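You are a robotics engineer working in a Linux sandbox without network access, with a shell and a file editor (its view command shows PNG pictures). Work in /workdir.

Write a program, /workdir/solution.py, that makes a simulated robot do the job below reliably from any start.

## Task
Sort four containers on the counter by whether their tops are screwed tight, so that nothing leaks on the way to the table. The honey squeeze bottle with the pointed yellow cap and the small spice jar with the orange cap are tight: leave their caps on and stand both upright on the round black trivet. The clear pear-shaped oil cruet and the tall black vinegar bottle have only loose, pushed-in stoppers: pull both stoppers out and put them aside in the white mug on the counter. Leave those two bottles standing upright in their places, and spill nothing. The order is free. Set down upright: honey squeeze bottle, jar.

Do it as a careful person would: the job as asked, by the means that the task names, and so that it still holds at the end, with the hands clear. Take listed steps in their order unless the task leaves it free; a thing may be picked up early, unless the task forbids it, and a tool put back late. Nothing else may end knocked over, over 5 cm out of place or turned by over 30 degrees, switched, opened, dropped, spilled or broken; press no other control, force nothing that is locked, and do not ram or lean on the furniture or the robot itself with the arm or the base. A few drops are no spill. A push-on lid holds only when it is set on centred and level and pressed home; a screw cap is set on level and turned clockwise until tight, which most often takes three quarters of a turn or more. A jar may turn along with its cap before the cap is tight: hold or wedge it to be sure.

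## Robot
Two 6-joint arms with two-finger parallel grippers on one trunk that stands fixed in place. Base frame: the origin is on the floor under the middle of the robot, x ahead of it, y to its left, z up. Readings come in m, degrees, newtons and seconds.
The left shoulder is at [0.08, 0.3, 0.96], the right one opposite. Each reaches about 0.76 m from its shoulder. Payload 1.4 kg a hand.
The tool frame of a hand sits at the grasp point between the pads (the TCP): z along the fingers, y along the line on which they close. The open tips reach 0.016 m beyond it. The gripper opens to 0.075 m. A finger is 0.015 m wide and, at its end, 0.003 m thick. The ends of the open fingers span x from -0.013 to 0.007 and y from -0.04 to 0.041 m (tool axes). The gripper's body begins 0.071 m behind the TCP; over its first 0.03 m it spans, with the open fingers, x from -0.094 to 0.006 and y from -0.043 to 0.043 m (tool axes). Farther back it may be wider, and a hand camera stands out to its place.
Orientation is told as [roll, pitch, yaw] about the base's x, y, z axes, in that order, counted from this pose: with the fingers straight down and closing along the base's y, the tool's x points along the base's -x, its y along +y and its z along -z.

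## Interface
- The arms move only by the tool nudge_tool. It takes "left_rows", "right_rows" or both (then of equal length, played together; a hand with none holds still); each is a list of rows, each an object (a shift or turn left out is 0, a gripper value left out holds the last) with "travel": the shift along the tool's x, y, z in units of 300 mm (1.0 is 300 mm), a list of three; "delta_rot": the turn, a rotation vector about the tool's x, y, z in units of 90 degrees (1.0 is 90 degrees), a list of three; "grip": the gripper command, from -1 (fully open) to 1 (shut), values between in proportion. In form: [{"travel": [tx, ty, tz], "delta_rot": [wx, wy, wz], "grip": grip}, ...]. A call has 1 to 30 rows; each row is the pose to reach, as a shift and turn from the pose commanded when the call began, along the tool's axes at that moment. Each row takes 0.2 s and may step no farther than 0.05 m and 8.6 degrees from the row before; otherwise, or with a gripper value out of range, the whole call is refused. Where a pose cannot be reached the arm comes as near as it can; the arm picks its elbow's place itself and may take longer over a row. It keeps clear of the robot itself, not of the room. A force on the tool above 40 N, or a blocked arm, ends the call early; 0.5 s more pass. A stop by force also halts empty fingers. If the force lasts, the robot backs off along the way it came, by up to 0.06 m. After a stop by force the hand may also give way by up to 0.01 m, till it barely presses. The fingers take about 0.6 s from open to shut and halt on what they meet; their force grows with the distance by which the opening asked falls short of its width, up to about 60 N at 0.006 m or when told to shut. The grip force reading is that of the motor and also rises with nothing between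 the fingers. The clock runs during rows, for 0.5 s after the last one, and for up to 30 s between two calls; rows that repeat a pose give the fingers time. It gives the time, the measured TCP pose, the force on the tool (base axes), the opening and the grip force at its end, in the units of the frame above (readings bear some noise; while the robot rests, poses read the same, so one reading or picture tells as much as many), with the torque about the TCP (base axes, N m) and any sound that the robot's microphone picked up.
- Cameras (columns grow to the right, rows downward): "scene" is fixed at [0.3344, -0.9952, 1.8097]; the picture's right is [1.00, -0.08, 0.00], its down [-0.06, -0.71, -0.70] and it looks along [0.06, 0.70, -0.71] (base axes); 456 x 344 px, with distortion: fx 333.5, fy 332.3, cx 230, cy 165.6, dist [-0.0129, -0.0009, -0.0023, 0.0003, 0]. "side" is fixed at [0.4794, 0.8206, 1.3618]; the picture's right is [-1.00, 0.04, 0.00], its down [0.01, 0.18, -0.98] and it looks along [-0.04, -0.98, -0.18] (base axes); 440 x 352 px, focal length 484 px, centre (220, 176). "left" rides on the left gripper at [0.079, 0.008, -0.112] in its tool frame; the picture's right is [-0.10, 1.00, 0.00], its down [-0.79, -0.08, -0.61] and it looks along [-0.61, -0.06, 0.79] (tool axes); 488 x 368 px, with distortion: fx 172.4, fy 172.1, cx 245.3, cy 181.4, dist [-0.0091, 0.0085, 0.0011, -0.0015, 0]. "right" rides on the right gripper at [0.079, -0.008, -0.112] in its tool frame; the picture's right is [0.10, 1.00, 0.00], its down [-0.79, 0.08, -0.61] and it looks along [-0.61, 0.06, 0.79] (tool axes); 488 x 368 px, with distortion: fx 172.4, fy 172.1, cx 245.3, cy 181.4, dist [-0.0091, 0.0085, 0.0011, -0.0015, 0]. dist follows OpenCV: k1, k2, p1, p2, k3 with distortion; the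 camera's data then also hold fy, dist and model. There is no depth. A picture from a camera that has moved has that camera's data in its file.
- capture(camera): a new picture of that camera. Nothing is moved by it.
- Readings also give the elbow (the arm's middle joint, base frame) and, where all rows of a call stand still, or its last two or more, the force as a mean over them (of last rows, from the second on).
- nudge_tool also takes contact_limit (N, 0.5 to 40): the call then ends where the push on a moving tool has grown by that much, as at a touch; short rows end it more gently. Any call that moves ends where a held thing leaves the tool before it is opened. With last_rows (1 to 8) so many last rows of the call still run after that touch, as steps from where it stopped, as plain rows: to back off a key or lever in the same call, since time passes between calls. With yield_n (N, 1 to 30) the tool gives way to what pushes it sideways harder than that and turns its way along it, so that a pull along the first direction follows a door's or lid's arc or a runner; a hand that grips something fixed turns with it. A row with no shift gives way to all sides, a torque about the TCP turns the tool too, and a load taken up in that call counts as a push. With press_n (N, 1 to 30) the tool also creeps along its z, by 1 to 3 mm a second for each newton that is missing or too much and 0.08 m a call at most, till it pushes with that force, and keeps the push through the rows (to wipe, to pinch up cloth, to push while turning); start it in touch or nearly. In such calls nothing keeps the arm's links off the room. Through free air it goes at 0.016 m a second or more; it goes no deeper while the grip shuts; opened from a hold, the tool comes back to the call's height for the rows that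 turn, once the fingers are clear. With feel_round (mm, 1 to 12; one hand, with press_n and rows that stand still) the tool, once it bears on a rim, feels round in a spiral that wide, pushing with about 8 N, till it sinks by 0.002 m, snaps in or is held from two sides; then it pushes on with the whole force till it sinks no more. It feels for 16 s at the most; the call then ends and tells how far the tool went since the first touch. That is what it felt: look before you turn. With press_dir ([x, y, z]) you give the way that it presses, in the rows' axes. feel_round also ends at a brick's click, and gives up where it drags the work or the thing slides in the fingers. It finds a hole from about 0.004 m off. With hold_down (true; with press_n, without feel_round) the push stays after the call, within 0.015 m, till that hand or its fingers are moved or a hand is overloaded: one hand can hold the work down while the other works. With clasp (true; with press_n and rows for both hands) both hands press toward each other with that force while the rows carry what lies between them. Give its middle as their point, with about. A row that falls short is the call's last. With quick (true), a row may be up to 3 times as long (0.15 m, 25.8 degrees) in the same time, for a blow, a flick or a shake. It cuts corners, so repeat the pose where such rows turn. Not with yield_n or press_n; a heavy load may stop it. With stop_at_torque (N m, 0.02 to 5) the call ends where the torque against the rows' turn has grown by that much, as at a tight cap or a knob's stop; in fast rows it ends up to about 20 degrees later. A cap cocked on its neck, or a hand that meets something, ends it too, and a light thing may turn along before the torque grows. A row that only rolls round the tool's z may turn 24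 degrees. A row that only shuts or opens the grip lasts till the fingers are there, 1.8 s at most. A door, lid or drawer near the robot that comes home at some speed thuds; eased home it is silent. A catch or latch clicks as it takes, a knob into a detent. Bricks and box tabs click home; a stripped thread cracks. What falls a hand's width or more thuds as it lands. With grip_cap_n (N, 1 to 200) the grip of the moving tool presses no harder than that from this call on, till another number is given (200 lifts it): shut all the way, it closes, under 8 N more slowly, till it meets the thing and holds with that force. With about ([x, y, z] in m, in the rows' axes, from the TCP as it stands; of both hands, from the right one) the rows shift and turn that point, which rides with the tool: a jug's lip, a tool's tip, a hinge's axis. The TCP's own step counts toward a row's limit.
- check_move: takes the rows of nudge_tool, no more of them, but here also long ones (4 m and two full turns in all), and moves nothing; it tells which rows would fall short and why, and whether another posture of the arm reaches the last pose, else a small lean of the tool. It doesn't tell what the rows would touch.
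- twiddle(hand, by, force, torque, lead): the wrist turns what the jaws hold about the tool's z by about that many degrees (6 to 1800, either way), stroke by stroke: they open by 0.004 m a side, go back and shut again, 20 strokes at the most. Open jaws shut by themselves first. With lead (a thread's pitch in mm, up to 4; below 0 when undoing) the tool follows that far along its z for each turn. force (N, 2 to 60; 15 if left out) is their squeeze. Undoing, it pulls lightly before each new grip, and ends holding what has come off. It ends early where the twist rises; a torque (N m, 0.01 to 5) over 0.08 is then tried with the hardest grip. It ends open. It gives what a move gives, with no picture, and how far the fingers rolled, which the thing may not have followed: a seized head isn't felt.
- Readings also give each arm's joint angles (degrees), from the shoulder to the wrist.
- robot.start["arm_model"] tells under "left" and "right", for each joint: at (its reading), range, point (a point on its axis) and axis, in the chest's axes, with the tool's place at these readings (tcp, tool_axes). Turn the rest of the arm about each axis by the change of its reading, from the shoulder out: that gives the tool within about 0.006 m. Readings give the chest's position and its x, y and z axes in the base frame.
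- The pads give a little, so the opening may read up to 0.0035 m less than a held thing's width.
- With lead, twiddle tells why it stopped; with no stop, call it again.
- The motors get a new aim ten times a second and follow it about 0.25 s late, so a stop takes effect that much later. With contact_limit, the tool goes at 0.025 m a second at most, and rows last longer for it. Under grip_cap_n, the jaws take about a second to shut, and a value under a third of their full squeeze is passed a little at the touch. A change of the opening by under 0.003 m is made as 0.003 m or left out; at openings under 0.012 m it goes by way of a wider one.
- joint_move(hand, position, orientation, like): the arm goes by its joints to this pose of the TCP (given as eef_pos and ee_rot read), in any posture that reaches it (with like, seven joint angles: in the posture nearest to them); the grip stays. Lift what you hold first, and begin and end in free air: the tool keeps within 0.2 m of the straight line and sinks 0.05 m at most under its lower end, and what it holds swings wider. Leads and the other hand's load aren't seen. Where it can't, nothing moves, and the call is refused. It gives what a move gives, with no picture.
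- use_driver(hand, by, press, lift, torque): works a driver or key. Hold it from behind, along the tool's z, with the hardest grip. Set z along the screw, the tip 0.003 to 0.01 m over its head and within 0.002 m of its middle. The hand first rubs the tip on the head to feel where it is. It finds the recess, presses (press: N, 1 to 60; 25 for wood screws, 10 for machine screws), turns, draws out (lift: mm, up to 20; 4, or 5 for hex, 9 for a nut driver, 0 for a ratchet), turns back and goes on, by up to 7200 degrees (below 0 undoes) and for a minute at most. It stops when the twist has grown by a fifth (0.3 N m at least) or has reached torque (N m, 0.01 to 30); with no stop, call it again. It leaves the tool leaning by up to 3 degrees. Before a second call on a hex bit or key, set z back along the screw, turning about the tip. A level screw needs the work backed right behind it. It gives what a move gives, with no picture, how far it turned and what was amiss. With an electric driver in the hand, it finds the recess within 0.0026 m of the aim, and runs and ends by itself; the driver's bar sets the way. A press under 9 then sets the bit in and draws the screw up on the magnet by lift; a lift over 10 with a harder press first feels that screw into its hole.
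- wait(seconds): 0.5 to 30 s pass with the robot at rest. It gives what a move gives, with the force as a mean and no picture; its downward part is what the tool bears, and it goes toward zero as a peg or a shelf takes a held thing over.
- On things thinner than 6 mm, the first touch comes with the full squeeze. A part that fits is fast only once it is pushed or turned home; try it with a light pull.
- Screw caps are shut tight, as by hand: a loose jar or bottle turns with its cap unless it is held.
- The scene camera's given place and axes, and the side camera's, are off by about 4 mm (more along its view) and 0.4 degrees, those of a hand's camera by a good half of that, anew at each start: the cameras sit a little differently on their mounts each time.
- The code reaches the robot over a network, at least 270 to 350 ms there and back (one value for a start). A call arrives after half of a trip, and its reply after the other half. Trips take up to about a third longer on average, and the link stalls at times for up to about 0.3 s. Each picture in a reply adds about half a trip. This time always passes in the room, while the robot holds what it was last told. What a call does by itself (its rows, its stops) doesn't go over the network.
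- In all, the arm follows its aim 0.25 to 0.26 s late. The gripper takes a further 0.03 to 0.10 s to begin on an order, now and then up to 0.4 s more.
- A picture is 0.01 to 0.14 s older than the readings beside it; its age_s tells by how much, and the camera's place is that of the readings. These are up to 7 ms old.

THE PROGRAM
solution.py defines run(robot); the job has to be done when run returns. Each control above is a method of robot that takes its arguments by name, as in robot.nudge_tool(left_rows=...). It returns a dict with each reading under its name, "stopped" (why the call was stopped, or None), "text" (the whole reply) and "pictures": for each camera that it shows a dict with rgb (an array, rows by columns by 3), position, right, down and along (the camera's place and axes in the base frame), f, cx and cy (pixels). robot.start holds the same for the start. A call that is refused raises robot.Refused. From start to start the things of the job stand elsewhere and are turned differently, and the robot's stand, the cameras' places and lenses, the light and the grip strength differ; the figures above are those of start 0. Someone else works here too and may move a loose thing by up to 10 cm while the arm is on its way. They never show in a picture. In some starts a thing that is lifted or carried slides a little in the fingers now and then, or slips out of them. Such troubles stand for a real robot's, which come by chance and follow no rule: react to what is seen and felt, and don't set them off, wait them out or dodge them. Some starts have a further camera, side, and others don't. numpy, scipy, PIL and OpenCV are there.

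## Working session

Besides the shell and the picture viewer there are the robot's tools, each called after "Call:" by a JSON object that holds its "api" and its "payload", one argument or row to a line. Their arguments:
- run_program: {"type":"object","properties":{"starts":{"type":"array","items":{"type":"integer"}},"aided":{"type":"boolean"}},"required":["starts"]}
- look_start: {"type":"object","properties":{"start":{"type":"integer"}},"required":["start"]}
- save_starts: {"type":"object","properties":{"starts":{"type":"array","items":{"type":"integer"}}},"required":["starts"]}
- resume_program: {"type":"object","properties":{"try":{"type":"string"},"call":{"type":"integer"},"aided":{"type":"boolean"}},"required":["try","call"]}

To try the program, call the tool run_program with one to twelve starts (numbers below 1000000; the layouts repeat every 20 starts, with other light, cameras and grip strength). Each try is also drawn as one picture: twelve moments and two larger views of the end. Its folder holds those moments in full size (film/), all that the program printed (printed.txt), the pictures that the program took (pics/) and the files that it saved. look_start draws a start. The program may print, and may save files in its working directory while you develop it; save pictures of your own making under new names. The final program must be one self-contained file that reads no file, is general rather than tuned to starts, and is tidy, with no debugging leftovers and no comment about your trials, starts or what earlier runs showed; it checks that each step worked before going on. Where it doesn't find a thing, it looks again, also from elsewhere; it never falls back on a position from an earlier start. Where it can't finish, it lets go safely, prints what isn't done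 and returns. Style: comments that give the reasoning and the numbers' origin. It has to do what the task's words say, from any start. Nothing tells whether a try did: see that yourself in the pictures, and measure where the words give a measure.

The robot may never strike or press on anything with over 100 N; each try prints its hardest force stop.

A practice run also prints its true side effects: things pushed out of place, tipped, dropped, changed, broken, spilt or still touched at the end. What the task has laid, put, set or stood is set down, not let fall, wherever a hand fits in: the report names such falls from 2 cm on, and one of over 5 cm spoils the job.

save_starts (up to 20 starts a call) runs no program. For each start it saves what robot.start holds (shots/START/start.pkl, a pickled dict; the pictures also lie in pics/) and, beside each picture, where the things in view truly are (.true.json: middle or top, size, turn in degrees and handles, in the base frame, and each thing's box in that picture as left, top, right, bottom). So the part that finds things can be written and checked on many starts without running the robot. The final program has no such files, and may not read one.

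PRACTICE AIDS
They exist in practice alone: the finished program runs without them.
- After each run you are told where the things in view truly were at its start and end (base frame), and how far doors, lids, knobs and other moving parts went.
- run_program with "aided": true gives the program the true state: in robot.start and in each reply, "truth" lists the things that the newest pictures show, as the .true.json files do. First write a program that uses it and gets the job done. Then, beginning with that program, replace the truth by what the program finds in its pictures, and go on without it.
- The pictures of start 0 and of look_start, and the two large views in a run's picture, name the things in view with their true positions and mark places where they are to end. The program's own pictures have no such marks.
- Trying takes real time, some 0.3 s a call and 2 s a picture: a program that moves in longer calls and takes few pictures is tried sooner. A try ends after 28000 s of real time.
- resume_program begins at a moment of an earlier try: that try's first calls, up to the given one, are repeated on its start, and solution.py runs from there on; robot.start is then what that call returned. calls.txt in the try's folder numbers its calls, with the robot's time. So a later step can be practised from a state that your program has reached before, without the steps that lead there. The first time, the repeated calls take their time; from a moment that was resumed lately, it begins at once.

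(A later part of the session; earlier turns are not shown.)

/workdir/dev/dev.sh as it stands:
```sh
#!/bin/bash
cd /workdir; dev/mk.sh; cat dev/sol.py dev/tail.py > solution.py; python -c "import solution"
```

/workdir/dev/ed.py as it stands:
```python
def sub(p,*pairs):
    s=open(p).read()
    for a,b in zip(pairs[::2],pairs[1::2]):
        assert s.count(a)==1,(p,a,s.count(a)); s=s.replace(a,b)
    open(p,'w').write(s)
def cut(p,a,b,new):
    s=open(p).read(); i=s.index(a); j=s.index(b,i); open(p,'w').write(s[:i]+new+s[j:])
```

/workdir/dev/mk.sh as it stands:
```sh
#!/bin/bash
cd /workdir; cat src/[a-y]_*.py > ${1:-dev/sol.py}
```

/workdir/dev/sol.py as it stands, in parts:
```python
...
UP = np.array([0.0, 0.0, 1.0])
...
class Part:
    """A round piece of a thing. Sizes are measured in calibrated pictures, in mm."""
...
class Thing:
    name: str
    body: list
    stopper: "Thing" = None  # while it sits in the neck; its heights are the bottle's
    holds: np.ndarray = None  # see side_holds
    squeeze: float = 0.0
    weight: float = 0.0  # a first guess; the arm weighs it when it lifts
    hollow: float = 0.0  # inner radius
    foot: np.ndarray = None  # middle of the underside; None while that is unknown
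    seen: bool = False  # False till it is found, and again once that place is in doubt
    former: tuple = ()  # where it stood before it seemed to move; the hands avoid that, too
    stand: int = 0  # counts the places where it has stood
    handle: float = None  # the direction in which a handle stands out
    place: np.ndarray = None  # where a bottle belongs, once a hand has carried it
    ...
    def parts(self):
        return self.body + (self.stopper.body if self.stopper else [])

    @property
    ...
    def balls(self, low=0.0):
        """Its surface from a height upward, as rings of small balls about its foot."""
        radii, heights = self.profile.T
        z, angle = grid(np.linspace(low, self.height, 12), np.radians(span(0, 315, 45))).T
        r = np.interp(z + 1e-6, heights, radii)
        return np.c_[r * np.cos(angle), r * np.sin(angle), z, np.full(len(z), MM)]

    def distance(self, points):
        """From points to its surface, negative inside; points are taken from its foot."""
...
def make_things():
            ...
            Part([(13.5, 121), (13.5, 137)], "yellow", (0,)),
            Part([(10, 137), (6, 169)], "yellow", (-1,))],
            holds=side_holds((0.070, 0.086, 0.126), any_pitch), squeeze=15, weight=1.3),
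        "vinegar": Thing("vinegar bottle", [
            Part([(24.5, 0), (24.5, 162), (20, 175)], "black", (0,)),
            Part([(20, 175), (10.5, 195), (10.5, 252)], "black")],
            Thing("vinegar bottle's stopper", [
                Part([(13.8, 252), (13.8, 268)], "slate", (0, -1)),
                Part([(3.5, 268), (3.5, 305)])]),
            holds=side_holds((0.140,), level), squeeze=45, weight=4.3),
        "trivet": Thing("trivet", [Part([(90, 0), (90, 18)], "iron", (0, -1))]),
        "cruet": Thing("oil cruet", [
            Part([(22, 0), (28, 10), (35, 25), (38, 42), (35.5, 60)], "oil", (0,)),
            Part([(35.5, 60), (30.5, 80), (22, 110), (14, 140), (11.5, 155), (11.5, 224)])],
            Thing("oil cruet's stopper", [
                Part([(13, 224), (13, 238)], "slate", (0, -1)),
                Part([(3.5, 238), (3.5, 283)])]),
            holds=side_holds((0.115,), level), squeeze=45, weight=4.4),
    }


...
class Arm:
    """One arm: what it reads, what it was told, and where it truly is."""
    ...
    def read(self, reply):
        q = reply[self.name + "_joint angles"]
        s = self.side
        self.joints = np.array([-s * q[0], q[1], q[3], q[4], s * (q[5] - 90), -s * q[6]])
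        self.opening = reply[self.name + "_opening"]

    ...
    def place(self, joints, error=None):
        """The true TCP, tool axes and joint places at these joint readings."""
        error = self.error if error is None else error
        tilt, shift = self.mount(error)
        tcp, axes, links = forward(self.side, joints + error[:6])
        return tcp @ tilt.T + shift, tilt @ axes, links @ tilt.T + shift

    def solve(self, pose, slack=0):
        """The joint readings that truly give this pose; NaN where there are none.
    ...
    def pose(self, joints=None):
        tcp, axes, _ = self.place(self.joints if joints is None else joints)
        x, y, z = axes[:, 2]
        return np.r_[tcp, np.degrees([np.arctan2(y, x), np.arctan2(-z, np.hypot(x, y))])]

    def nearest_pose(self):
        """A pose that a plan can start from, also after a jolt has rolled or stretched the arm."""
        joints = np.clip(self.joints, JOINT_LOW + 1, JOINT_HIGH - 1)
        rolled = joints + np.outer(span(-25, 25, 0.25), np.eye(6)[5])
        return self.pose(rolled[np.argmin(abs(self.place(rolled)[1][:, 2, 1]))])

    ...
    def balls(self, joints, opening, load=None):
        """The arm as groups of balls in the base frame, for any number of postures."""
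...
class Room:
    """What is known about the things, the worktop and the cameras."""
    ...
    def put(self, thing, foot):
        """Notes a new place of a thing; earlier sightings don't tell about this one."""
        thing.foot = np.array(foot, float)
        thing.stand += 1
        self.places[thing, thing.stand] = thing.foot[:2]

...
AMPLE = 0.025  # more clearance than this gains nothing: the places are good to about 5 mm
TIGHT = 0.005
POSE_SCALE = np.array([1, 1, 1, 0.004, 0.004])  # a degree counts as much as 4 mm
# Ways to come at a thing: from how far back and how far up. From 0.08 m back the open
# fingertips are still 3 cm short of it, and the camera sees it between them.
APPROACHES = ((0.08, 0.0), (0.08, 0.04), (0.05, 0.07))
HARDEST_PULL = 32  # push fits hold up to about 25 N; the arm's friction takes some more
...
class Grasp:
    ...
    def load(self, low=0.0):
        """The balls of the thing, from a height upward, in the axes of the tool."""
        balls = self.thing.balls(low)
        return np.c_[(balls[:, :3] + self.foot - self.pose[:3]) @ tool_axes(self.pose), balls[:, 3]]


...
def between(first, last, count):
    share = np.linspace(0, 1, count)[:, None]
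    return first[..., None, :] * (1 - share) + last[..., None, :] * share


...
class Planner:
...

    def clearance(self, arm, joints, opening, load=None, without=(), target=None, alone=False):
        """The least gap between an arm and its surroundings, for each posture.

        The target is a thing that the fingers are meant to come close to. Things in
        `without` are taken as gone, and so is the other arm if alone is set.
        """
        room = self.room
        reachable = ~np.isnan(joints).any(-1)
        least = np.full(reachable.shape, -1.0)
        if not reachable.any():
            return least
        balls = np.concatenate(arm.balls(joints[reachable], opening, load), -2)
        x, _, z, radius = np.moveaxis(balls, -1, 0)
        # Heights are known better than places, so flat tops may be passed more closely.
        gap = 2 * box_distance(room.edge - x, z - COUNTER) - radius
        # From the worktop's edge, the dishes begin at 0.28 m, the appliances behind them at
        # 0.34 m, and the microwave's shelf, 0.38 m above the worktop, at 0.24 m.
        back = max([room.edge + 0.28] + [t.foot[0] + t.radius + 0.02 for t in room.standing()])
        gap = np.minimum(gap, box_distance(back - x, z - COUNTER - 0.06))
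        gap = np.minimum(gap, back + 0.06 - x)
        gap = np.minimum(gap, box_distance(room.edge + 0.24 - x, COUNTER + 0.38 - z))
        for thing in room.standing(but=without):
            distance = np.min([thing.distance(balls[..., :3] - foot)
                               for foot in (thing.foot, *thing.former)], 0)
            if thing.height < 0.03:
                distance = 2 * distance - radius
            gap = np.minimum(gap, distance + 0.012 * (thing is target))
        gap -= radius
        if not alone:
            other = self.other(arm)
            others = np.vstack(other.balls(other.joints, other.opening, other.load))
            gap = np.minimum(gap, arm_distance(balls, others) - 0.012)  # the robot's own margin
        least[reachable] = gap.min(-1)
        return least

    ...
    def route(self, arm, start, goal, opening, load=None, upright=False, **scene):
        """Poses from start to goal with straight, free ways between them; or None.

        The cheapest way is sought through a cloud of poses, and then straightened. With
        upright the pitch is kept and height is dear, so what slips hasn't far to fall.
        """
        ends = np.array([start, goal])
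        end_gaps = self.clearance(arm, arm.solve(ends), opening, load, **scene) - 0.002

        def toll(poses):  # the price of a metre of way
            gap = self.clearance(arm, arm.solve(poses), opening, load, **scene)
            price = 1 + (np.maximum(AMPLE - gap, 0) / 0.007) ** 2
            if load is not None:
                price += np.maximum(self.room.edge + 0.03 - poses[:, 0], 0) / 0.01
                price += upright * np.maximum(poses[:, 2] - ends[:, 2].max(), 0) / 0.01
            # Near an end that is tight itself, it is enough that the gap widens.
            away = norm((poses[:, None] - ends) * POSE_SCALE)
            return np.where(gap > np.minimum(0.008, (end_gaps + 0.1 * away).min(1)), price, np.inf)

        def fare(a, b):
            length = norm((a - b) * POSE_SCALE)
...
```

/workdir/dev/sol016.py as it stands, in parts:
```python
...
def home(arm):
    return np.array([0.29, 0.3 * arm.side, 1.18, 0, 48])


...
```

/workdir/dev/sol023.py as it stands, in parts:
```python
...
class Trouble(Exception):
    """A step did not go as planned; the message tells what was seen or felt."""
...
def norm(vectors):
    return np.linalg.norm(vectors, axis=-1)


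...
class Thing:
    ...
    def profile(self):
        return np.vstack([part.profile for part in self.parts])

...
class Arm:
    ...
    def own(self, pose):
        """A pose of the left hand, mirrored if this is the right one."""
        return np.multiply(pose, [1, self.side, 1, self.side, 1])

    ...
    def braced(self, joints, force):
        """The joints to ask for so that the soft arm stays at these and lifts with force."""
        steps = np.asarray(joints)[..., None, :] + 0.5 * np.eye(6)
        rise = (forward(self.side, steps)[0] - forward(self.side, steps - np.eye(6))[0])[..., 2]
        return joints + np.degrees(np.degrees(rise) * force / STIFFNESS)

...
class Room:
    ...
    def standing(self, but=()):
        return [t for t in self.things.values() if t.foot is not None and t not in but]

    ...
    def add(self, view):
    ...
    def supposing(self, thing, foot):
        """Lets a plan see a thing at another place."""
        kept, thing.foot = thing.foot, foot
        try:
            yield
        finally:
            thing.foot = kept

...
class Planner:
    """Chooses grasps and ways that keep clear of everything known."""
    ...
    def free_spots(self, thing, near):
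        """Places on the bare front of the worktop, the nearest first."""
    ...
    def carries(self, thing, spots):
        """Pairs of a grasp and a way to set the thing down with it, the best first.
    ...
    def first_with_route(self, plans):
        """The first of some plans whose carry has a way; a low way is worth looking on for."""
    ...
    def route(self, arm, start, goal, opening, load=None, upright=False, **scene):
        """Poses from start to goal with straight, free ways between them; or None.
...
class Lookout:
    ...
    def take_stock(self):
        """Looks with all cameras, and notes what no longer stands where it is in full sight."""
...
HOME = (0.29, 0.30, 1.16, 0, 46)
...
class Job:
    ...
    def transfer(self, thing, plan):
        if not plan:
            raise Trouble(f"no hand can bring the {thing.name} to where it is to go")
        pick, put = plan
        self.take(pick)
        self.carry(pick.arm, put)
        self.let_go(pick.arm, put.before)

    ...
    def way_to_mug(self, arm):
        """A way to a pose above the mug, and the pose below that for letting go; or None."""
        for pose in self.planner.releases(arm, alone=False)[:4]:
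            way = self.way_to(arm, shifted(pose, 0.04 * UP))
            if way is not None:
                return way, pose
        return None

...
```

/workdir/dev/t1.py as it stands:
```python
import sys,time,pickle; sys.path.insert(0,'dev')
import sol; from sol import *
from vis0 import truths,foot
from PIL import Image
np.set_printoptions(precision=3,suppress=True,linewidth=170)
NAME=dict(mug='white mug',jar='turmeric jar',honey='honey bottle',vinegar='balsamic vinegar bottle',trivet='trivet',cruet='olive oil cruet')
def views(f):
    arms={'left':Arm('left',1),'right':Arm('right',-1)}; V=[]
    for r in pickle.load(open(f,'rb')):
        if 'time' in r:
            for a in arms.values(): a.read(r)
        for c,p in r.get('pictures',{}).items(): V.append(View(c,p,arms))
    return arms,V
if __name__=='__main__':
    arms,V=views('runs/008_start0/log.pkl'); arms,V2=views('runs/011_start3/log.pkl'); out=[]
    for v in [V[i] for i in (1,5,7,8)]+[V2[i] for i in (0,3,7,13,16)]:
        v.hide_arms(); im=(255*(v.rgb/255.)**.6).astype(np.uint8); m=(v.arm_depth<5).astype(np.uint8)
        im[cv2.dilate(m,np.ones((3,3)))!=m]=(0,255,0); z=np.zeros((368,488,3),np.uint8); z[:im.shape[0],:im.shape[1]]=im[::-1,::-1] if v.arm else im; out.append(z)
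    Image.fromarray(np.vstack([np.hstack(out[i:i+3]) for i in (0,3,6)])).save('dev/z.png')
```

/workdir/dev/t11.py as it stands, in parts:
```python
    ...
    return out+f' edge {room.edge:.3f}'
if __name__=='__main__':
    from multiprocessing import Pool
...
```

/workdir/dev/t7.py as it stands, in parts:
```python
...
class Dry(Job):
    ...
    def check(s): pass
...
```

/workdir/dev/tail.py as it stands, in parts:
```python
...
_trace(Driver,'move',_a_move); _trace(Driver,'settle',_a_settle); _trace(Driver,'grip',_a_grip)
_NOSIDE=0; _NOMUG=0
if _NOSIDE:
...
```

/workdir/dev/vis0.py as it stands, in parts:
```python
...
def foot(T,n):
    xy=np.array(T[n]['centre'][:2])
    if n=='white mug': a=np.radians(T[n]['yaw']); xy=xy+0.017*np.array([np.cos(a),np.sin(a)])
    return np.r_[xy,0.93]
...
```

View /tmp/m.png

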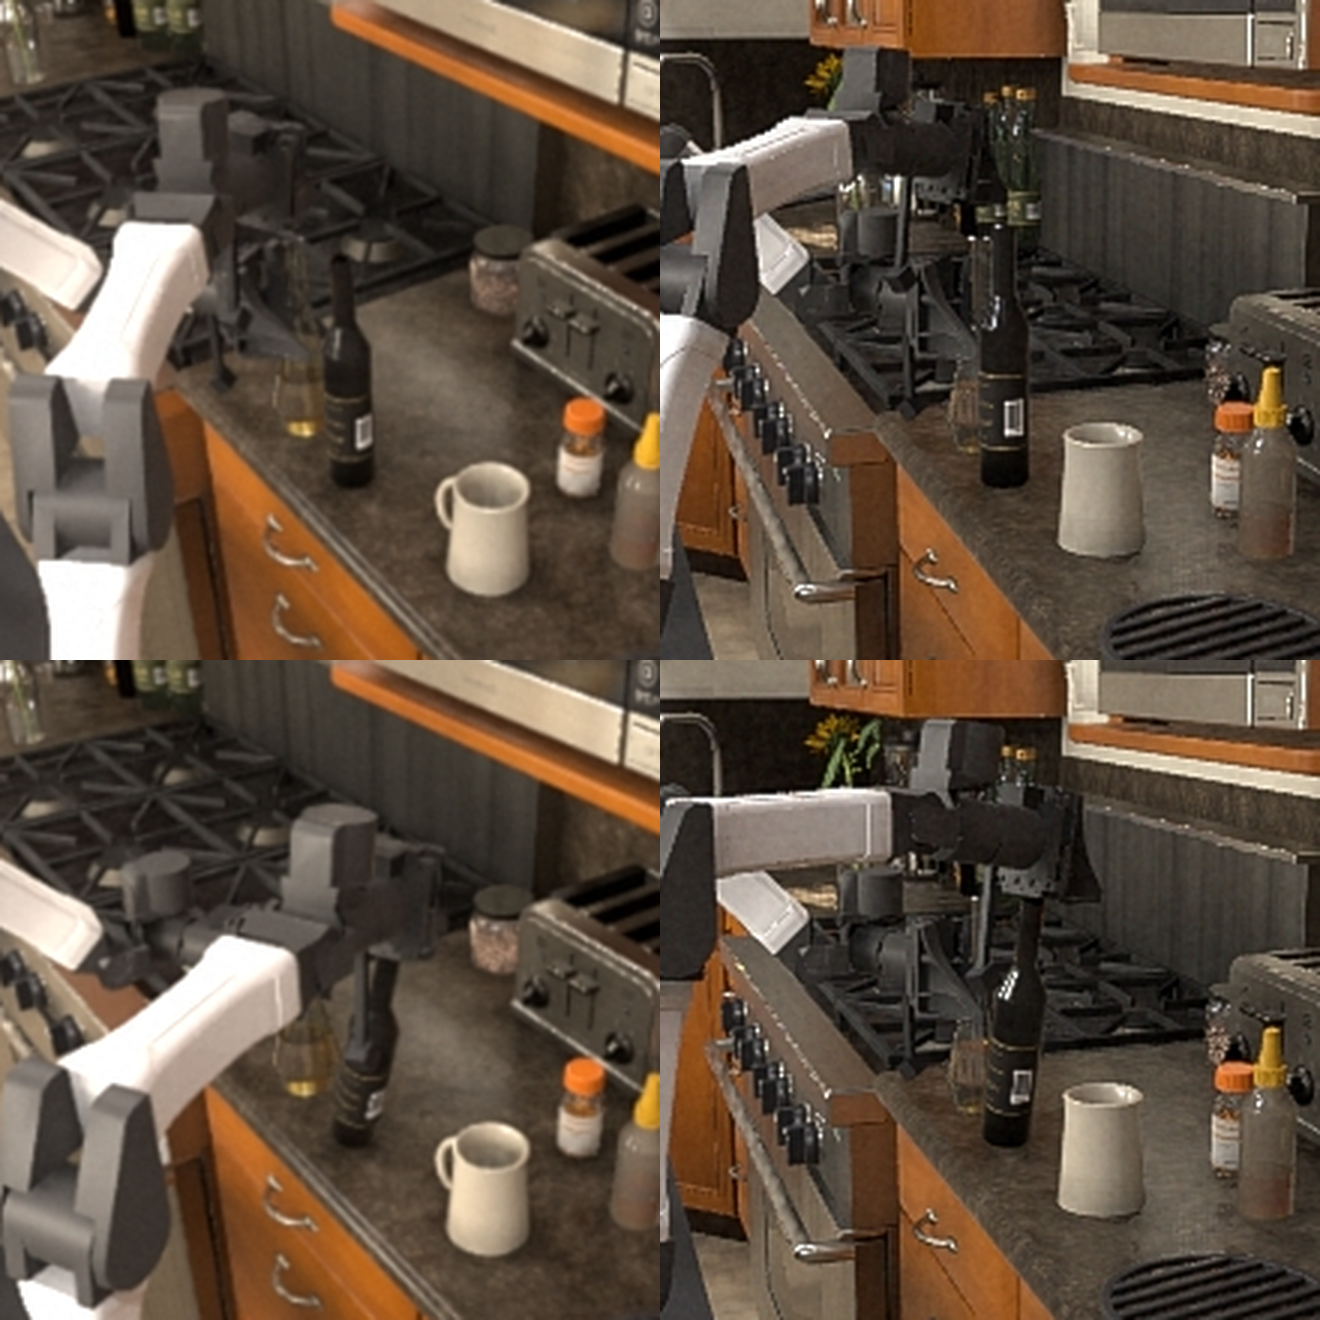

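```bash
cd /workdir; python - <<'EOF'
import sys; sys.path.insert(0,'dev')
from ed import *
sub('dev/tail.py','_NOSIDE=0; _NOMUG=0','''_WAYS=[]; _route=Planner.route
def _route2(s,arm,start,goal,opening,load=None,upright=False,**scene):
    w=_route(s,arm,start,goal,opening,load,upright,**scene); s._last=(w,opening,load,scene); return w
Planner.route=_route2
_jinit=Job.__init__
def _jinit2(s,robot):
    _jinit(s,robot); mv=s.driver.move
    def move(arm,way,pace):
        if s.room.edge is not None and len(s.room.standing())==6:
            _WAYS.append(dict(call=len(_LOG)-1,arm=arm.name,way=np.array(way),pace=pace,load=arm.load,holds=arm.holds and arm.holds.name,
                arms={a.name:(a.error.copy(),a.joints,a.opening,a.load) for a in s.arms},edge=s.room.edge,handle=s.room.mug.handle,
                things={k:(t.foot.copy(),t.stopper is not None) for k,t in s.room.things.items()}))
            _pk.dump(_WAYS,open('ways.pkl','wb'))
        return mv(arm,way,pace)
    s.driver.move=move
Job.__init__=_jinit2
_NOSIDE=0; _NOMUG=0''')
EOF
dev/dev.sh; python -B -c "import solution"
```

```text
(no output)
```

Call:
{"api": "run_program", "payload": {
  "starts": [146],
  "aided": true
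}}

```text
start 146: the program ran to its end; ended at 334 s after 180 calls; force stops 0; side effects: none; picture: runs/026_start146/film.png
truly, at the start (base frame, m): honey bottle middle [0.636, -0.261, 0.997], turned -6.0 degrees; trivet top [0.504, -0.444, 0.948], turned 14.0 degrees; turmeric jar middle [0.66, -0.15, 0.98], turned -54.0 degrees; olive oil cruet middle [0.486, 0.115, 1.047], turned 53.0 degrees; olive oil cruet stopper middle [0.486, 0.115, 1.184], turned 53.0 degrees; white mug middle [0.506, -0.172, 0.981], turned -84.0 degrees; balsamic vinegar bottle middle [0.477, 0.007, 1.062], turned 97.0 degrees; balsamic vinegar bottle stopper middle [0.477, 0.007, 1.21], turned 97.0 degrees; trivet middle [0.504, -0.444, 0.939], turned 14.0 degrees; rear right burner knob middle [0.358, 0.524, 0.774], turned to 0.0 degrees (shut 0.0, open 180.0); far right drawer middle [0.618, -0.403, 0.806], slid to 0.0 (shut 0.0, open 0.38); right top drawer middle [0.618, 0.064, 0.806], slid to 0.0 (shut 0.0, open 0.38); honey bottle cap middle [0.636, -0.261, 1.075], turned -6.0 degrees; front right burner knob middle [0.358, 0.611, 0.774], turned to 0.0 degrees (shut 0.0, open 180.0); turmeric jar cap middle [0.66, -0.15, 1.024], turned -54.0 degrees; glass butter dish middle [0.735, -0.41, 0.936], turned -96.0 degrees
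truly, at the end (base frame, m): honey bottle middle [0.534, -0.453, 1.015], turned -52.0 degrees; trivet top [0.504, -0.444, 0.948], turned 13.0 degrees; turmeric jar middle [0.464, -0.434, 0.998], turned -139.0 degrees; olive oil cruet middle [0.486, 0.115, 1.047], turned 52.0 degrees; white mug middle [0.506, -0.172, 0.981], turned -83.0 degrees; balsamic vinegar bottle middle [0.477, 0.007, 1.062], turned 97.0 degrees; turmeric jar cap middle [0.464, -0.434, 1.042], turned -139.0 degrees; honey bottle cap middle [0.534, -0.453, 1.093], turned -52.0 degrees; trivet middle [0.504, -0.444, 0.939], turned 13.0 degrees
truly, parts that move: rear right burner knob turns from 0 (shut) to 180 (open) degrees: 0 at the start, 0 to 0 on the way, 0 at the end; far right drawer slides from 0 (shut) to 380 (open) mm: 0 at the start, 0 to 0 on the way, 0 at the end; right top drawer slides from 0 (shut) to 380 (open) mm: 0 at the start, 0 to 0 on the way, 0 at the end; front right burner knob turns from 0 (shut) to 180 (open) degrees: 0 at the start, 0 to 0 on the way, 0 at the end; microwave door button turns from 0 (shut) to 12 (open) degrees: -0 at the start, -0 to -0 on the way, -0 at the end; left browning dial turns from -125 (shut) to 125 (open) degrees: 25 at the start, 25 to 25 on the way, 25 at the end; right browning dial turns from -125 (shut) to 125 (open) degrees: 25 at the start, 25 to 25 on the way, 25 at the end; left toaster lever slides from 0 (shut) to 56 (open) mm: -0 at the start, -0 to -0 on the way, -0 at the end
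Done.
```

```bash
cd /workdir; grep -n -A22 "pull oil" runs/026_start146/trace.txt | cut -c1-170; cat > dev/w1.py <<'EOF'
import sys,pickle; sys.path.insert(0,'dev')
import numpy as np
from sol import *
import sol as S
np.set_printoptions(precision=3,suppress=True,linewidth=190)
def scene(w):
    arms={'left':Arm('left',1),'right':Arm('right',-1)}
    for n,(e,j,o,l) in w['arms'].items(): a=arms[n]; a.error[:]=e; a.joints=j; a.opening=o; a.load=l
    room=Room(arms); room.edge=w['edge']; room.mug.handle=w['handle']
    for k,(f,st) in w['things'].items():
        t=room.things[k]; room.put(t,f)
        if not st: t.stopper=None
    return arms,room,Planner(room)
NAMES=['fingerL','fingerR','slides','rail','motor','wristmotor','stalk','cam']
if __name__=='__main__':
    W=pickle.load(open('runs/026_start146/ways.pkl','rb'))
    w=[w for w in W if w['holds']=="oil cruet's stopper"][0]
    arms,room,P=scene(w); a=arms[w['arm']]; print(w['way']); v=room.things['vinegar']
    for f,l in zip(w['way'],w['way'][1:]):
        q=a.solve(between(f,l,16)); print((P.clearance(a,q,a.opening,a.load)*1000).round())
    for r in ('024','025'):
        o=pickle.load(open(f'runs/{r}_start146/probe.pkl','rb')); a.read(o[0]); print(r,a.pose(),'roll',np.degrees(np.arcsin(a.place(a.joints)[1][2,1])))
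        if r=='024': q0=a.joints; p0=a.nearest_pose()
    q=a.solve(between(p0,a.pose(),24))
    for n,g in zip(NAMES,a.balls(q,a.opening)): print(n,((v.distance(g[...,:3]-v.foot)-g[...,3]).min(-1)*1000).round().astype(int))
    print([t for x in o[1:3] for t in x['truth'] if t['name']=='balsamic vinegar bottle'][0])
EOF
dev/mk.sh; python dev/w1.py
```

```text
62:[77] pull oil cruet left r h228 y30 p16 m24
63-   grip[78] r 0.06 None -> 0.0596
64-   move[79] r 1 [0.419 0.084 1.158] [30. 16.] miss [ 0.7 -0.9  0.3 -0.1  0.2] w0.00 o59.6
65-   look[82]  mug [-1,3,0] jar [2,3,0] hon [0,2,0] vin [-2,5,0] cru [-2,5,0]
66-   locate oil cruet [-1.6  2.1  0.9]
67-   move[84] r 2 [0.487 0.125 1.159] [30. 16.] miss [-1.  -0.9 -0.3 -0.1 -0.2] w0.00 o59.6
68-   settle[84] [-1.  -0.9 -0.3 -0.1 -0.2]
69-   look[87]  mug [-1,3,0] jar [1,4,0] hon [0,3,0] vin [-2,5,0] cru [-2,5,0]
70-   locate oil cruet [-0.6 -1.4  1. ]
71-   settle[88] [ 0.3  0.4 -0.5  0.1  0. ]
72-   grip[89] r 0 60 -> 0.0235
73-  !! 92 ['heard: pop']
74-[93] release right  
75-   move[95] r 2 [ 0.504 -0.187  1.082] [14. 45.] miss [-0.8 -0.1 -1.2  0.3  0.1] w0.00 o23.5
76-   look[98]  mug [-1,3,0] jar [1,3,0] hon [0,2,0] vin [-2,4,0] tri [-4,0,0] cru [-2,5,0]
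77-   locate mug [0.7 0.2 0. ]
78-   move[99] r 1 [ 0.505 -0.187  1.042] [14. 45.] miss [ 0.8  0.4 -1.9  0.   0.6] w0.00 o23.5
79-   settle[99] [ 0.8  0.4 -1.9  0.   0.6]
80-   grip[100] r 0.036 None -> 0.0356
81-   move[101] r 1 [ 0.504 -0.187  1.082] [14. 45.] miss [-0.1 -1.5  0.2 -0.2 -0.1] w0.00 o35.6
82-   grip[102] r 0 None -> 0.0
83-   move[103] r 1 [ 0.29 -0.3   1.16] [-0. 46.] miss [-0.6 -1.5  0.3  0.1 -0.2] w0.00 o0.0
84-[103] let_go left 
[[ 0.49   0.116  1.262 29.908 -0.722]
 [ 0.529  0.021  1.229 31.069  9.16 ]
 [ 0.504 -0.187  1.082 14.332 45.   ]]
[76. 71. 67. 64. 60. 58. 55. 54. 53. 52. 52. 51. 52. 48. 45. 43.]
[43. 34. 26. 23. 26. 33. 44. 55. 67. 78. 88. 76. 65. 55. 45. 38.]
024 [ 0.49   0.127  1.208 29.889  7.193] roll 2.970383797331788
025 [ 0.532 -0.045  1.192 26.193 10.217] roll 0.008819230185676383
fingerL [55 49 42 36 31 26 22 19 17 16 15 14 16 19 22 28 33 39 44 51 57 64 71 78]
fingerR [97 90 83 76 69 62 55 49 43 36 30 24 19 15 12 11 10 10 11 14 18 24 30 36]
slides [50 45 40 34 31 28 26 25 25 25 25 25 26 26 27 27 28 28 29 32 34 38 43 48]
rail [55 50 45 41 38 35 33 32 32 33 34 35 35 35 37 38 38 38 41 42 46 49 54 58]
motor [87 82 78 74 71 68 65 62 61 59 59 58 58 58 60 62 63 66 68 72 75 80 84 88]
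wristmotor [131 128 125 123 121 120 118 117 116 116 116 116 116 117 118 119 121 123 125 128 131 134 137 140]
stalk [ 88  83  79  76  72  70  67  66  65  64  64  65  66  68  71  74  77  81  84  89  94  98 103 108]
cam [ 81  77  73  69  66  64  62  61  60  59  60  61  62  63  66  68  71  75  78  83  87  91  97 102]
{'name': 'balsamic vinegar bottle', 'centre': [0.48, -0.03, 1.064], 'size': [0.051, 0.051, 0.265], 'yaw': 97.0, 'tilt': 16, 'foot_top_z': [0.929, 1.198]}
```

```bash
cd /workdir; python - <<'EOF'
import pickle
L=pickle.load(open('runs/026_start146/log.pkl','rb'))
T={}
for _,_,r in L[:20]:
    for t in r.get('truth') or []:
        if 'foot_top_z' in t: T[t['name']]=t
for n,t in T.items():
    print(n,t['size'],[round((z-0.93)*1000) for z in t['foot_top_z']])
EOF
cat dev/t7.py
```

```text
honey bottle [0.05, 0.05, 0.134] [0, 134]
turmeric jar [0.043, 0.043, 0.1] [0, 100]
olive oil cruet [0.078, 0.075, 0.235] [0, 235]
olive oil cruet stopper [0.026, 0.026, 0.061] [224, 285]
white mug [0.113, 0.079, 0.102] [0, 102]
balsamic vinegar bottle [0.051, 0.051, 0.265] [0, 265]
balsamic vinegar bottle stopper [0.028, 0.028, 0.055] [252, 307]
trivet [0.18, 0.18, 0.018] [0, 18]
honey bottle cap [0.027, 0.027, 0.048] [121, 169]
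turmeric jar cap [0.039, 0.039, 0.018] [85, 103]
glass butter dish [0.158, 0.092, 0.012] [0, 12]
"""Planning only, on the real layouts (0-19) and on made-up ones (20+), through the job's own step loop."""
import os; os.environ['OMP_NUM_THREADS']=os.environ['OPENBLAS_NUM_THREADS']='1'
from t3 import *
BOX=dict(mug=(.40,.46,-.37,-.12),jar=(.485,.62,-.345,-.115),honey=(.50,.62,-.50,-.26),vinegar=(.42,.57,-.19,-.035),trivet=(.43,.52,-.645,-.48),cruet=(.40,.58,-.03,.165))
def made(s):
    rng=np.random.default_rng(s); arms={'left':Arm('left',1),'right':Arm('right',-1)}; room=Room(arms); th=room.things
    while True:
        o=off[rng.integers(20)][:2]; P={k:np.array([rng.uniform(*b[:2]),rng.uniform(*b[2:])])+o for k,b in BOX.items()}
        R={k:t.radius+(0.012 if k=='mug' else 0) for k,t in th.items()}
        if any(norm(P[a]-P[b])<R[a]+R[b]+0.03 for a in P for b in P if a<b): continue
        if any(min(norm(P[k]-[.08,y]) for y in(.3,-.3))>(0.735 if k in('jar','honey') else 0.67) for k in P): continue
        break
    h=rng.uniform(0,360); P['mug']=P['mug']-0.017*np.array([np.cos(np.radians(h)),np.sin(np.radians(h))])
    for k in P: room.put(th[k],np.r_[P[k],COUNTER])
    th['mug'].handle=h; room.edge=0.355+o[0]
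    for a in arms.values(): a.joints=a.solve(home(a)); a.opening=0.0
    return room,Planner(room),arms
class Dry(Job):
    def __init__(s,room,pl,arms):
        s.room,s.planner,s.arms=room,pl,list(arms.values()); T=room.things; [setattr(t,'seen',True) for t in T.values()]
        s.bottles=[T['vinegar'],T['cruet']]; s.tight=[T['honey'],T['jar']]; s.stoppers=[b.stopper for b in s.bottles]; s.strays=[]; s.failures=Counter(); s.out=[]
        s.lookout=s; s.worst=1; s.lift=0
    def look(s,*a): pass
    def survey(s): pass
    def recover(s): pass
    def check(s): pass
    def note(s,tag,th,a,b,r):
        s.out.append(f'{tag}{th.name[:3]} {G(a)}>m{b.merit*1000:.0f} {L(r)}'); s.worst=min(s.worst,a.merit,b.merit); s.lift=max(s.lift,r[:,2].max()-a.pose[2])
    def transfer(s,th,plan):
        if not plan: s.out.append(th.name[:3]+' NO'); raise Trouble('')
        a,b=plan; th=a.thing; r=s.planner.carry_route(a,b)
        if r is None: s.out.append(th.name[:3]+' noway'); raise Trouble('')
        if s.planner.route(a.arm,home(a.arm),a.before,th.loose_opening) is None: s.out.append(th.name[:3]+' noreach'); raise Trouble('')
        if th in s.bottles and th.place is None: th.place,th.turned=a.foot,0
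        th.turned+=b.pose[3]-a.pose[3]; s.note('' if b.foot[2]>0.94 else '~',th,a,b,r); s.room.put(th,b.foot)
    def uncork(s,th):
        C=s.planner.uncorking(th)
        if not C: return Job.uncork(s,th)
        a,b,c=C
        if a is not b:
            r=s.planner.carry_route(a,b)
            if r is None: s.out.append(th.name[:3]+' noway'); raise Trouble('')
            s.note('c',th,a,b,r)
        th.stopper=None
def one(s):
    import io,contextlib
    j=Dry(*(setup(s) if s<20 else made(s))); t0=time.time(); f=io.StringIO(); sol.ATTEMPTS=2
    P={k[:3]:np.round(t.foot[:2],2).tolist() for k,t in j.room.things.items()}
    with contextlib.redirect_stdout(f): j.run()
    ok=f.getvalue().endswith('Done.\n')
    return s,ok,j.worst,j.lift,time.time()-t0,' | '.join(j.out),str(P).replace("'",'').replace(' ','')
if __name__=='__main__':
    from multiprocessing import Pool
    S=eval(sys.argv[1]); res=Pool(2).map(one,S,1); pickle.dump(res,open('dev/t7.pkl','wb'))
    for s,ok,w,l,t,o,P in res:
        if not ok or len(sys.argv)>2: print(s,'ok' if ok else 'FAIL',f'{t:.0f}s',o,'' if ok else P)
    print('ok',sum(r[1] for r in res),'/',len(res),'marginal',[r[0] for r in res if r[1] and r[2]<0.002],'high',[(r[0],int(r[3]*1000)) for r in res if r[3]>0.056],'time',np.percentile([r[4] for r in res],[50,90,100]))
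```

```bash
cd /workdir; cp dev/sol.py dev/sol_before.py; cat dev/t3.py | head -30; cat > /tmp/e.py <<'EOF'
import sys; sys.path.insert(0,'dev')
from ed import *
sub('src/b_things.py','''    holds: np.ndarray = None  # see side_holds
''','''    mouth: tuple = ()  # the end of the neck, which reaches up into the stopper's collar
    holds: np.ndarray = None  # see side_holds
''','''        return self.body + (self.stopper.body if self.stopper else [])
''','''        return [*self.body, *(self.stopper.body if self.stopper else self.mouth)]
''','''                Part([(3.5, 268), (3.5, 305)])]),
''','''                Part([(3.5, 268), (3.5, 307)])]),
            mouth=(Part([(10.5, 252), (10.5, 265)]),),
''','''                Part([(3.5, 238), (3.5, 283)])]),
''','''                Part([(3.5, 238), (3.5, 285)])]),
            mouth=(Part([(11.5, 224), (11.5, 235)]),),
''')
sub('src/f_plan.py','''TIGHT = 0.005
''','''TIGHT = 0.005
# A graze from the side only nudges a thing, but a hand that catches its top drags it over.
# So ways pass higher over things, by as much as a moving hand may sag.
HEADROOM = 0.015
''','''    def clearance(self, arm, joints, opening, load=None, without=(), target=None, alone=False):
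''','''    def clearance(self, arm, joints, opening, load=None, without=(), target=None, alone=False,
                  raised=0.0):
''','''        `without` are taken as gone, and so is the other arm if alone is set.
''','''        `without` are taken as gone, and so is the other arm if alone is set. Raised is
        a height by which all tall things are taken to stand higher.
''','''            distance = np.min([thing.distance(balls[..., :3] - foot)
                               for foot in (thing.foot, *thing.former)], 0)
            if thing.height < 0.03:
                distance = 2 * distance - radius
''','''            flat = thing.height < 0.03
            distance = np.min([thing.distance(balls[..., :3] - foot - (0 if flat else raised) * UP)
                               for foot in (thing.foot, *thing.former)], 0)
            if flat:
                distance = 2 * distance - radius
''','''        ends = np.array([start, goal])
        end_gaps = self.clearance(arm, arm.solve(ends), opening, load, **scene) - 0.002

        def toll(poses):  # the price of a metre of way
            gap = self.clearance(arm, arm.solve(poses), opening, load, **scene)
            price = 1 + (np.maximum(AMPLE - gap, 0) / 0.007) ** 2
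''','''        def gaps(poses):
            joints = arm.solve(poses)
            return np.array([self.clearance(arm, joints, opening, load, raised=raised, **scene)
                             for raised in (0, HEADROOM)])

        ends = np.array([start, goal])
        end_gaps = gaps(ends) - 0.002

        def toll(poses):  # the price of a metre of way
            gap = gaps(poses)
            price = 1 + (np.maximum(AMPLE - gap.min(0), 0) / 0.007) ** 2
''','''            return np.where(gap > np.minimum(0.008, (end_gaps + 0.1 * away).min(1)), price, np.inf)
''','''            needed = np.minimum(0.008, (end_gaps[:, None] + 0.1 * away).min(-1))
            return np.where((gap > needed).all(0), price, np.inf)
''')
EOF
python /tmp/e.py; dev/mk.sh; awk 'length>100{print FILENAME": "FNR": "length}' src/*.py
```

```text
from t1 import *
off=pickle.load(open('dev/off.pkl','rb')); off[5]=np.array([0,0.2,0])
def setup(s):
    arms={'left':Arm('left',1),'right':Arm('right',-1)}; room=Room(arms); T=truths(s); room.edge=0.355+off[s][0]
    for k,th in room.things.items(): room.put(th,foot(T,NAME[k]))
    room.things['mug'].handle=T['white mug']['yaw']+180
    for a in arms.values(): a.home=np.array([0.29,0.3*a.side,1.18,0,48]); a.joints=a.solve(a.home); a.opening=0.0
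    return room,Planner(room),arms

def G(g): return f'{g.arm.name[0]} h{g.hold[0]*1000:.0f}/{g.hold[1]*1000:.0f} y{g.pose[3]:.0f} p{g.pose[4]:.0f} m{g.merit*1000:.0f}'
def L(r): return 'NONE' if r is None else f'{len(r)}/{np.ptp(r[:,2])*1000:.0f}'
if __name__=='__main__':
  for s in [int(x) for x in sys.argv[1:]] or range(20):
    room,pl,arms=setup(s); line=f'{s}'; t0=time.time()
    for k in ('vinegar','cruet'):
        th=room.things[k]; C=pl.uncorking(th)
        if not C: line+=f' | {k} NO'; continue
        a,b,c=C; r2=pl.carry_route(th,a,b)
        line+=f' | {k[:3]} {G(a)} > {norm(a.foot-b.foot)*100:.0f}cm y{b.pose[3]:.0f} + y{c.pose[3]:.0f} p{c.pose[4]:.0f} m{c.merit*1000:.0f} {L(r2)}'; th.stopper=None
    print(line,round(time.time()-t0,1)); line='  '; t0=time.time()
    for k in ('honey','jar'):
        th=room.things[k]; C=pl.delivery(th)
        if not C:
            C=pl.relay(th)
            if not C: line+=f' | {k} NO'; continue
            a,b=C; line+=f' | relay {G(a)} {L(pl.carry_route(th,a,b))}'; room.put(th,b.foot); C=pl.delivery(th)
        a,b=C; line+=f' | {k} {G(a)} > m{b.merit*1000:.0f} {L(pl.carry_route(th,a,b))}'; room.put(th,b.foot)
    print(line,round(time.time()-t0,1))
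```

```bash
cd /workdir; python - <<'EOF'
import sys; sys.path.insert(0,'dev')
from ed import *
s=open('dev/t7.py').read()
s=s.replace("BOX=dict(","home=lambda a:a.own(HOME)\nBOX=dict(")
s=s.replace("    def check(s): pass\n","""    def take_stock(s): pass
    def over(s,g,opening):  # least gap on the approach: as it is, and over the tops of the other things
        q=g.arm.solve(between(g.pose,g.before,6))
        with s.room.supposing(g.thing,None):
            a,b=(s.planner.clearance(g.arm,q,opening,alone=True,raised=r) for r in (0,0.015))
        if b.min()<0.002: s.tops.append((g.thing.name[:3],round(a.min()*1000),round(b.min()*1000)))
""")
s=s.replace("s.lookout=s;","s.tops=[]; s.lookout=s;")
s=s.replace("        th.turned+=b.pose","        s.over(a,th.loose_opening); s.over(b,th.loose_opening)\n        th.turned+=b.pose")
s=s.replace("""        th.stopper=None
def one""","""        H,P=a.arm,c.arm; s.over(a,th.loose_opening); s.over(c,0.06)
        if s.planner.route(H,home(H),a.before,th.loose_opening) is None: s.out.append(th.name[:3]+' noreach'); raise Trouble('')
        try:
            with s.room.supposing(th,b.foot):
                H.joints=H.solve(b.pose); H.opening=0.045; H.load=b.load()
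                if s.planner.route(P,home(P),c.before,0.06) is None: s.out.append(th.name[:3]+' nopull'); raise Trouble('')
                P.load=c.load(th.stopper.body[0].profile[0,1]); P.opening=0.025; th.stopper=None; H.load=b.load()
                q=P.solve(c.pose); P.joints=P.braced(q,6.0)
                if not s.way_to_mug(P): s.out.append(th.name[:3]+' waits')
        finally:
            for x in (H,P): x.joints=x.solve(home(x)); x.opening=0.0; x.load=None
def one""")
s=s.replace("' | '.join(j.out),","' | '.join(j.out)+(f' TOPS{j.tops}' if j.tops else ''),")
s=s.replace("if not ok or len(sys.argv)>2: print(s,'ok' if ok else 'FAIL',f'{t:.0f}s',o,'' if ok else P)","if not ok or len(sys.argv)>2: print(s,'ok' if ok else 'FAIL',f'{t:.0f}s',o[:260],'' if ok else P)\n        elif any(k in o for k in ('TOPS',' no',' NO','waits')): print(s,[x for x in o.replace(' TOPS','|TOPS').split('|') if any(k in x for k in ('TOPS',' no',' NO','waits'))])")
open('dev/t7.py','w').write(s)
s=open('dev/t3.py').read().replace("np.array([0.29,0.3*a.side,1.18,0,48])","a.own(HOME)"); open('dev/t3.py','w').write(s)
EOF
time python dev/t7.py "range(50)" 2>&1 | tail -50
```

```text
1 ['vin waits ', ' oil waits ']
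2 [' vin waits ']
7 ['vin waits ', ' oil waits ']
8 ['vin waits ']
9 ["TOPS[('spi', 9, 0)]"]
10 ['oil waits ']
11 ['vin waits ', "TOPS[('spi', 9, -5)]"]
13 [' vin waits ', ' oil waits ']
17 ['vin waits ']
18 ['vin waits ', "TOPS[('spi', 8, -6)]"]
19 ['oil waits ']
20 ['oil waits ']
21 ['oil waits ']
22 ['vin waits ']
25 ['oil waits ']
26 ['vin waits ']
27 ['oil waits ', "TOPS[('spi', -1, -1)]"]
28 ['oil waits ']
31 ['oil waits ']
36 ['oil waits ']
38 ["TOPS[('spi', 5, -4)]"]
40 ['oil waits ']
43 ['oil waits ']
44 ['oil waits ']
46 [' vin waits ', ' oil waits ']
47 [' vin waits ', ' oil waits ']
48 [' vin waits ', ' oil waits ']
ok 50 / 50 marginal [9, 11, 17, 18] high [(22, 79), (47, 68)] time [ 8.711 18.745 78.356]
real	5m15.441s
user	10m9.368s
sys	0m7.832s
```

```bash
cd /workdir; python - <<'EOF'
import sys; sys.path.insert(0,'dev')
from ed import *
sub('dev/tail.py','_NOSIDE=0; _NOMUG=0','''_MOVER=1
if _MOVER:
    _rng=np.random.default_rng(); _moved=set()
    def _mover(name):
        f=getattr(Job,name)
        def g(s,thing):
            if name not in _moved:
                _moved.add(name); old=thing.foot.copy(); P=s.planner; sp=P.free_spots(thing,old); d=norm(sp-old)
                sp=sp[(d>0.04)&(d<0.10)&(sp[:,0]>old[0]-0.045)]
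                for spot in _rng.permutation(sp)[:8]:
                    plan=P.first_with_route(P.carries(thing,[(spot,0)]))
                    if plan:
                        s.transfer(thing,plan); print('MOVER',thing.name,np.round(thing.foot-old,3))
                        thing.place=None; s.room.put(thing,old); break
            return f(s,thing)
        setattr(Job,name,g)
    _mover('deliver'); _mover('uncork')
_NOSIDE=0; _NOMUG=0''')
EOF
dev/dev.sh; python -B -c "import solution"
```

```text
(no output)
```

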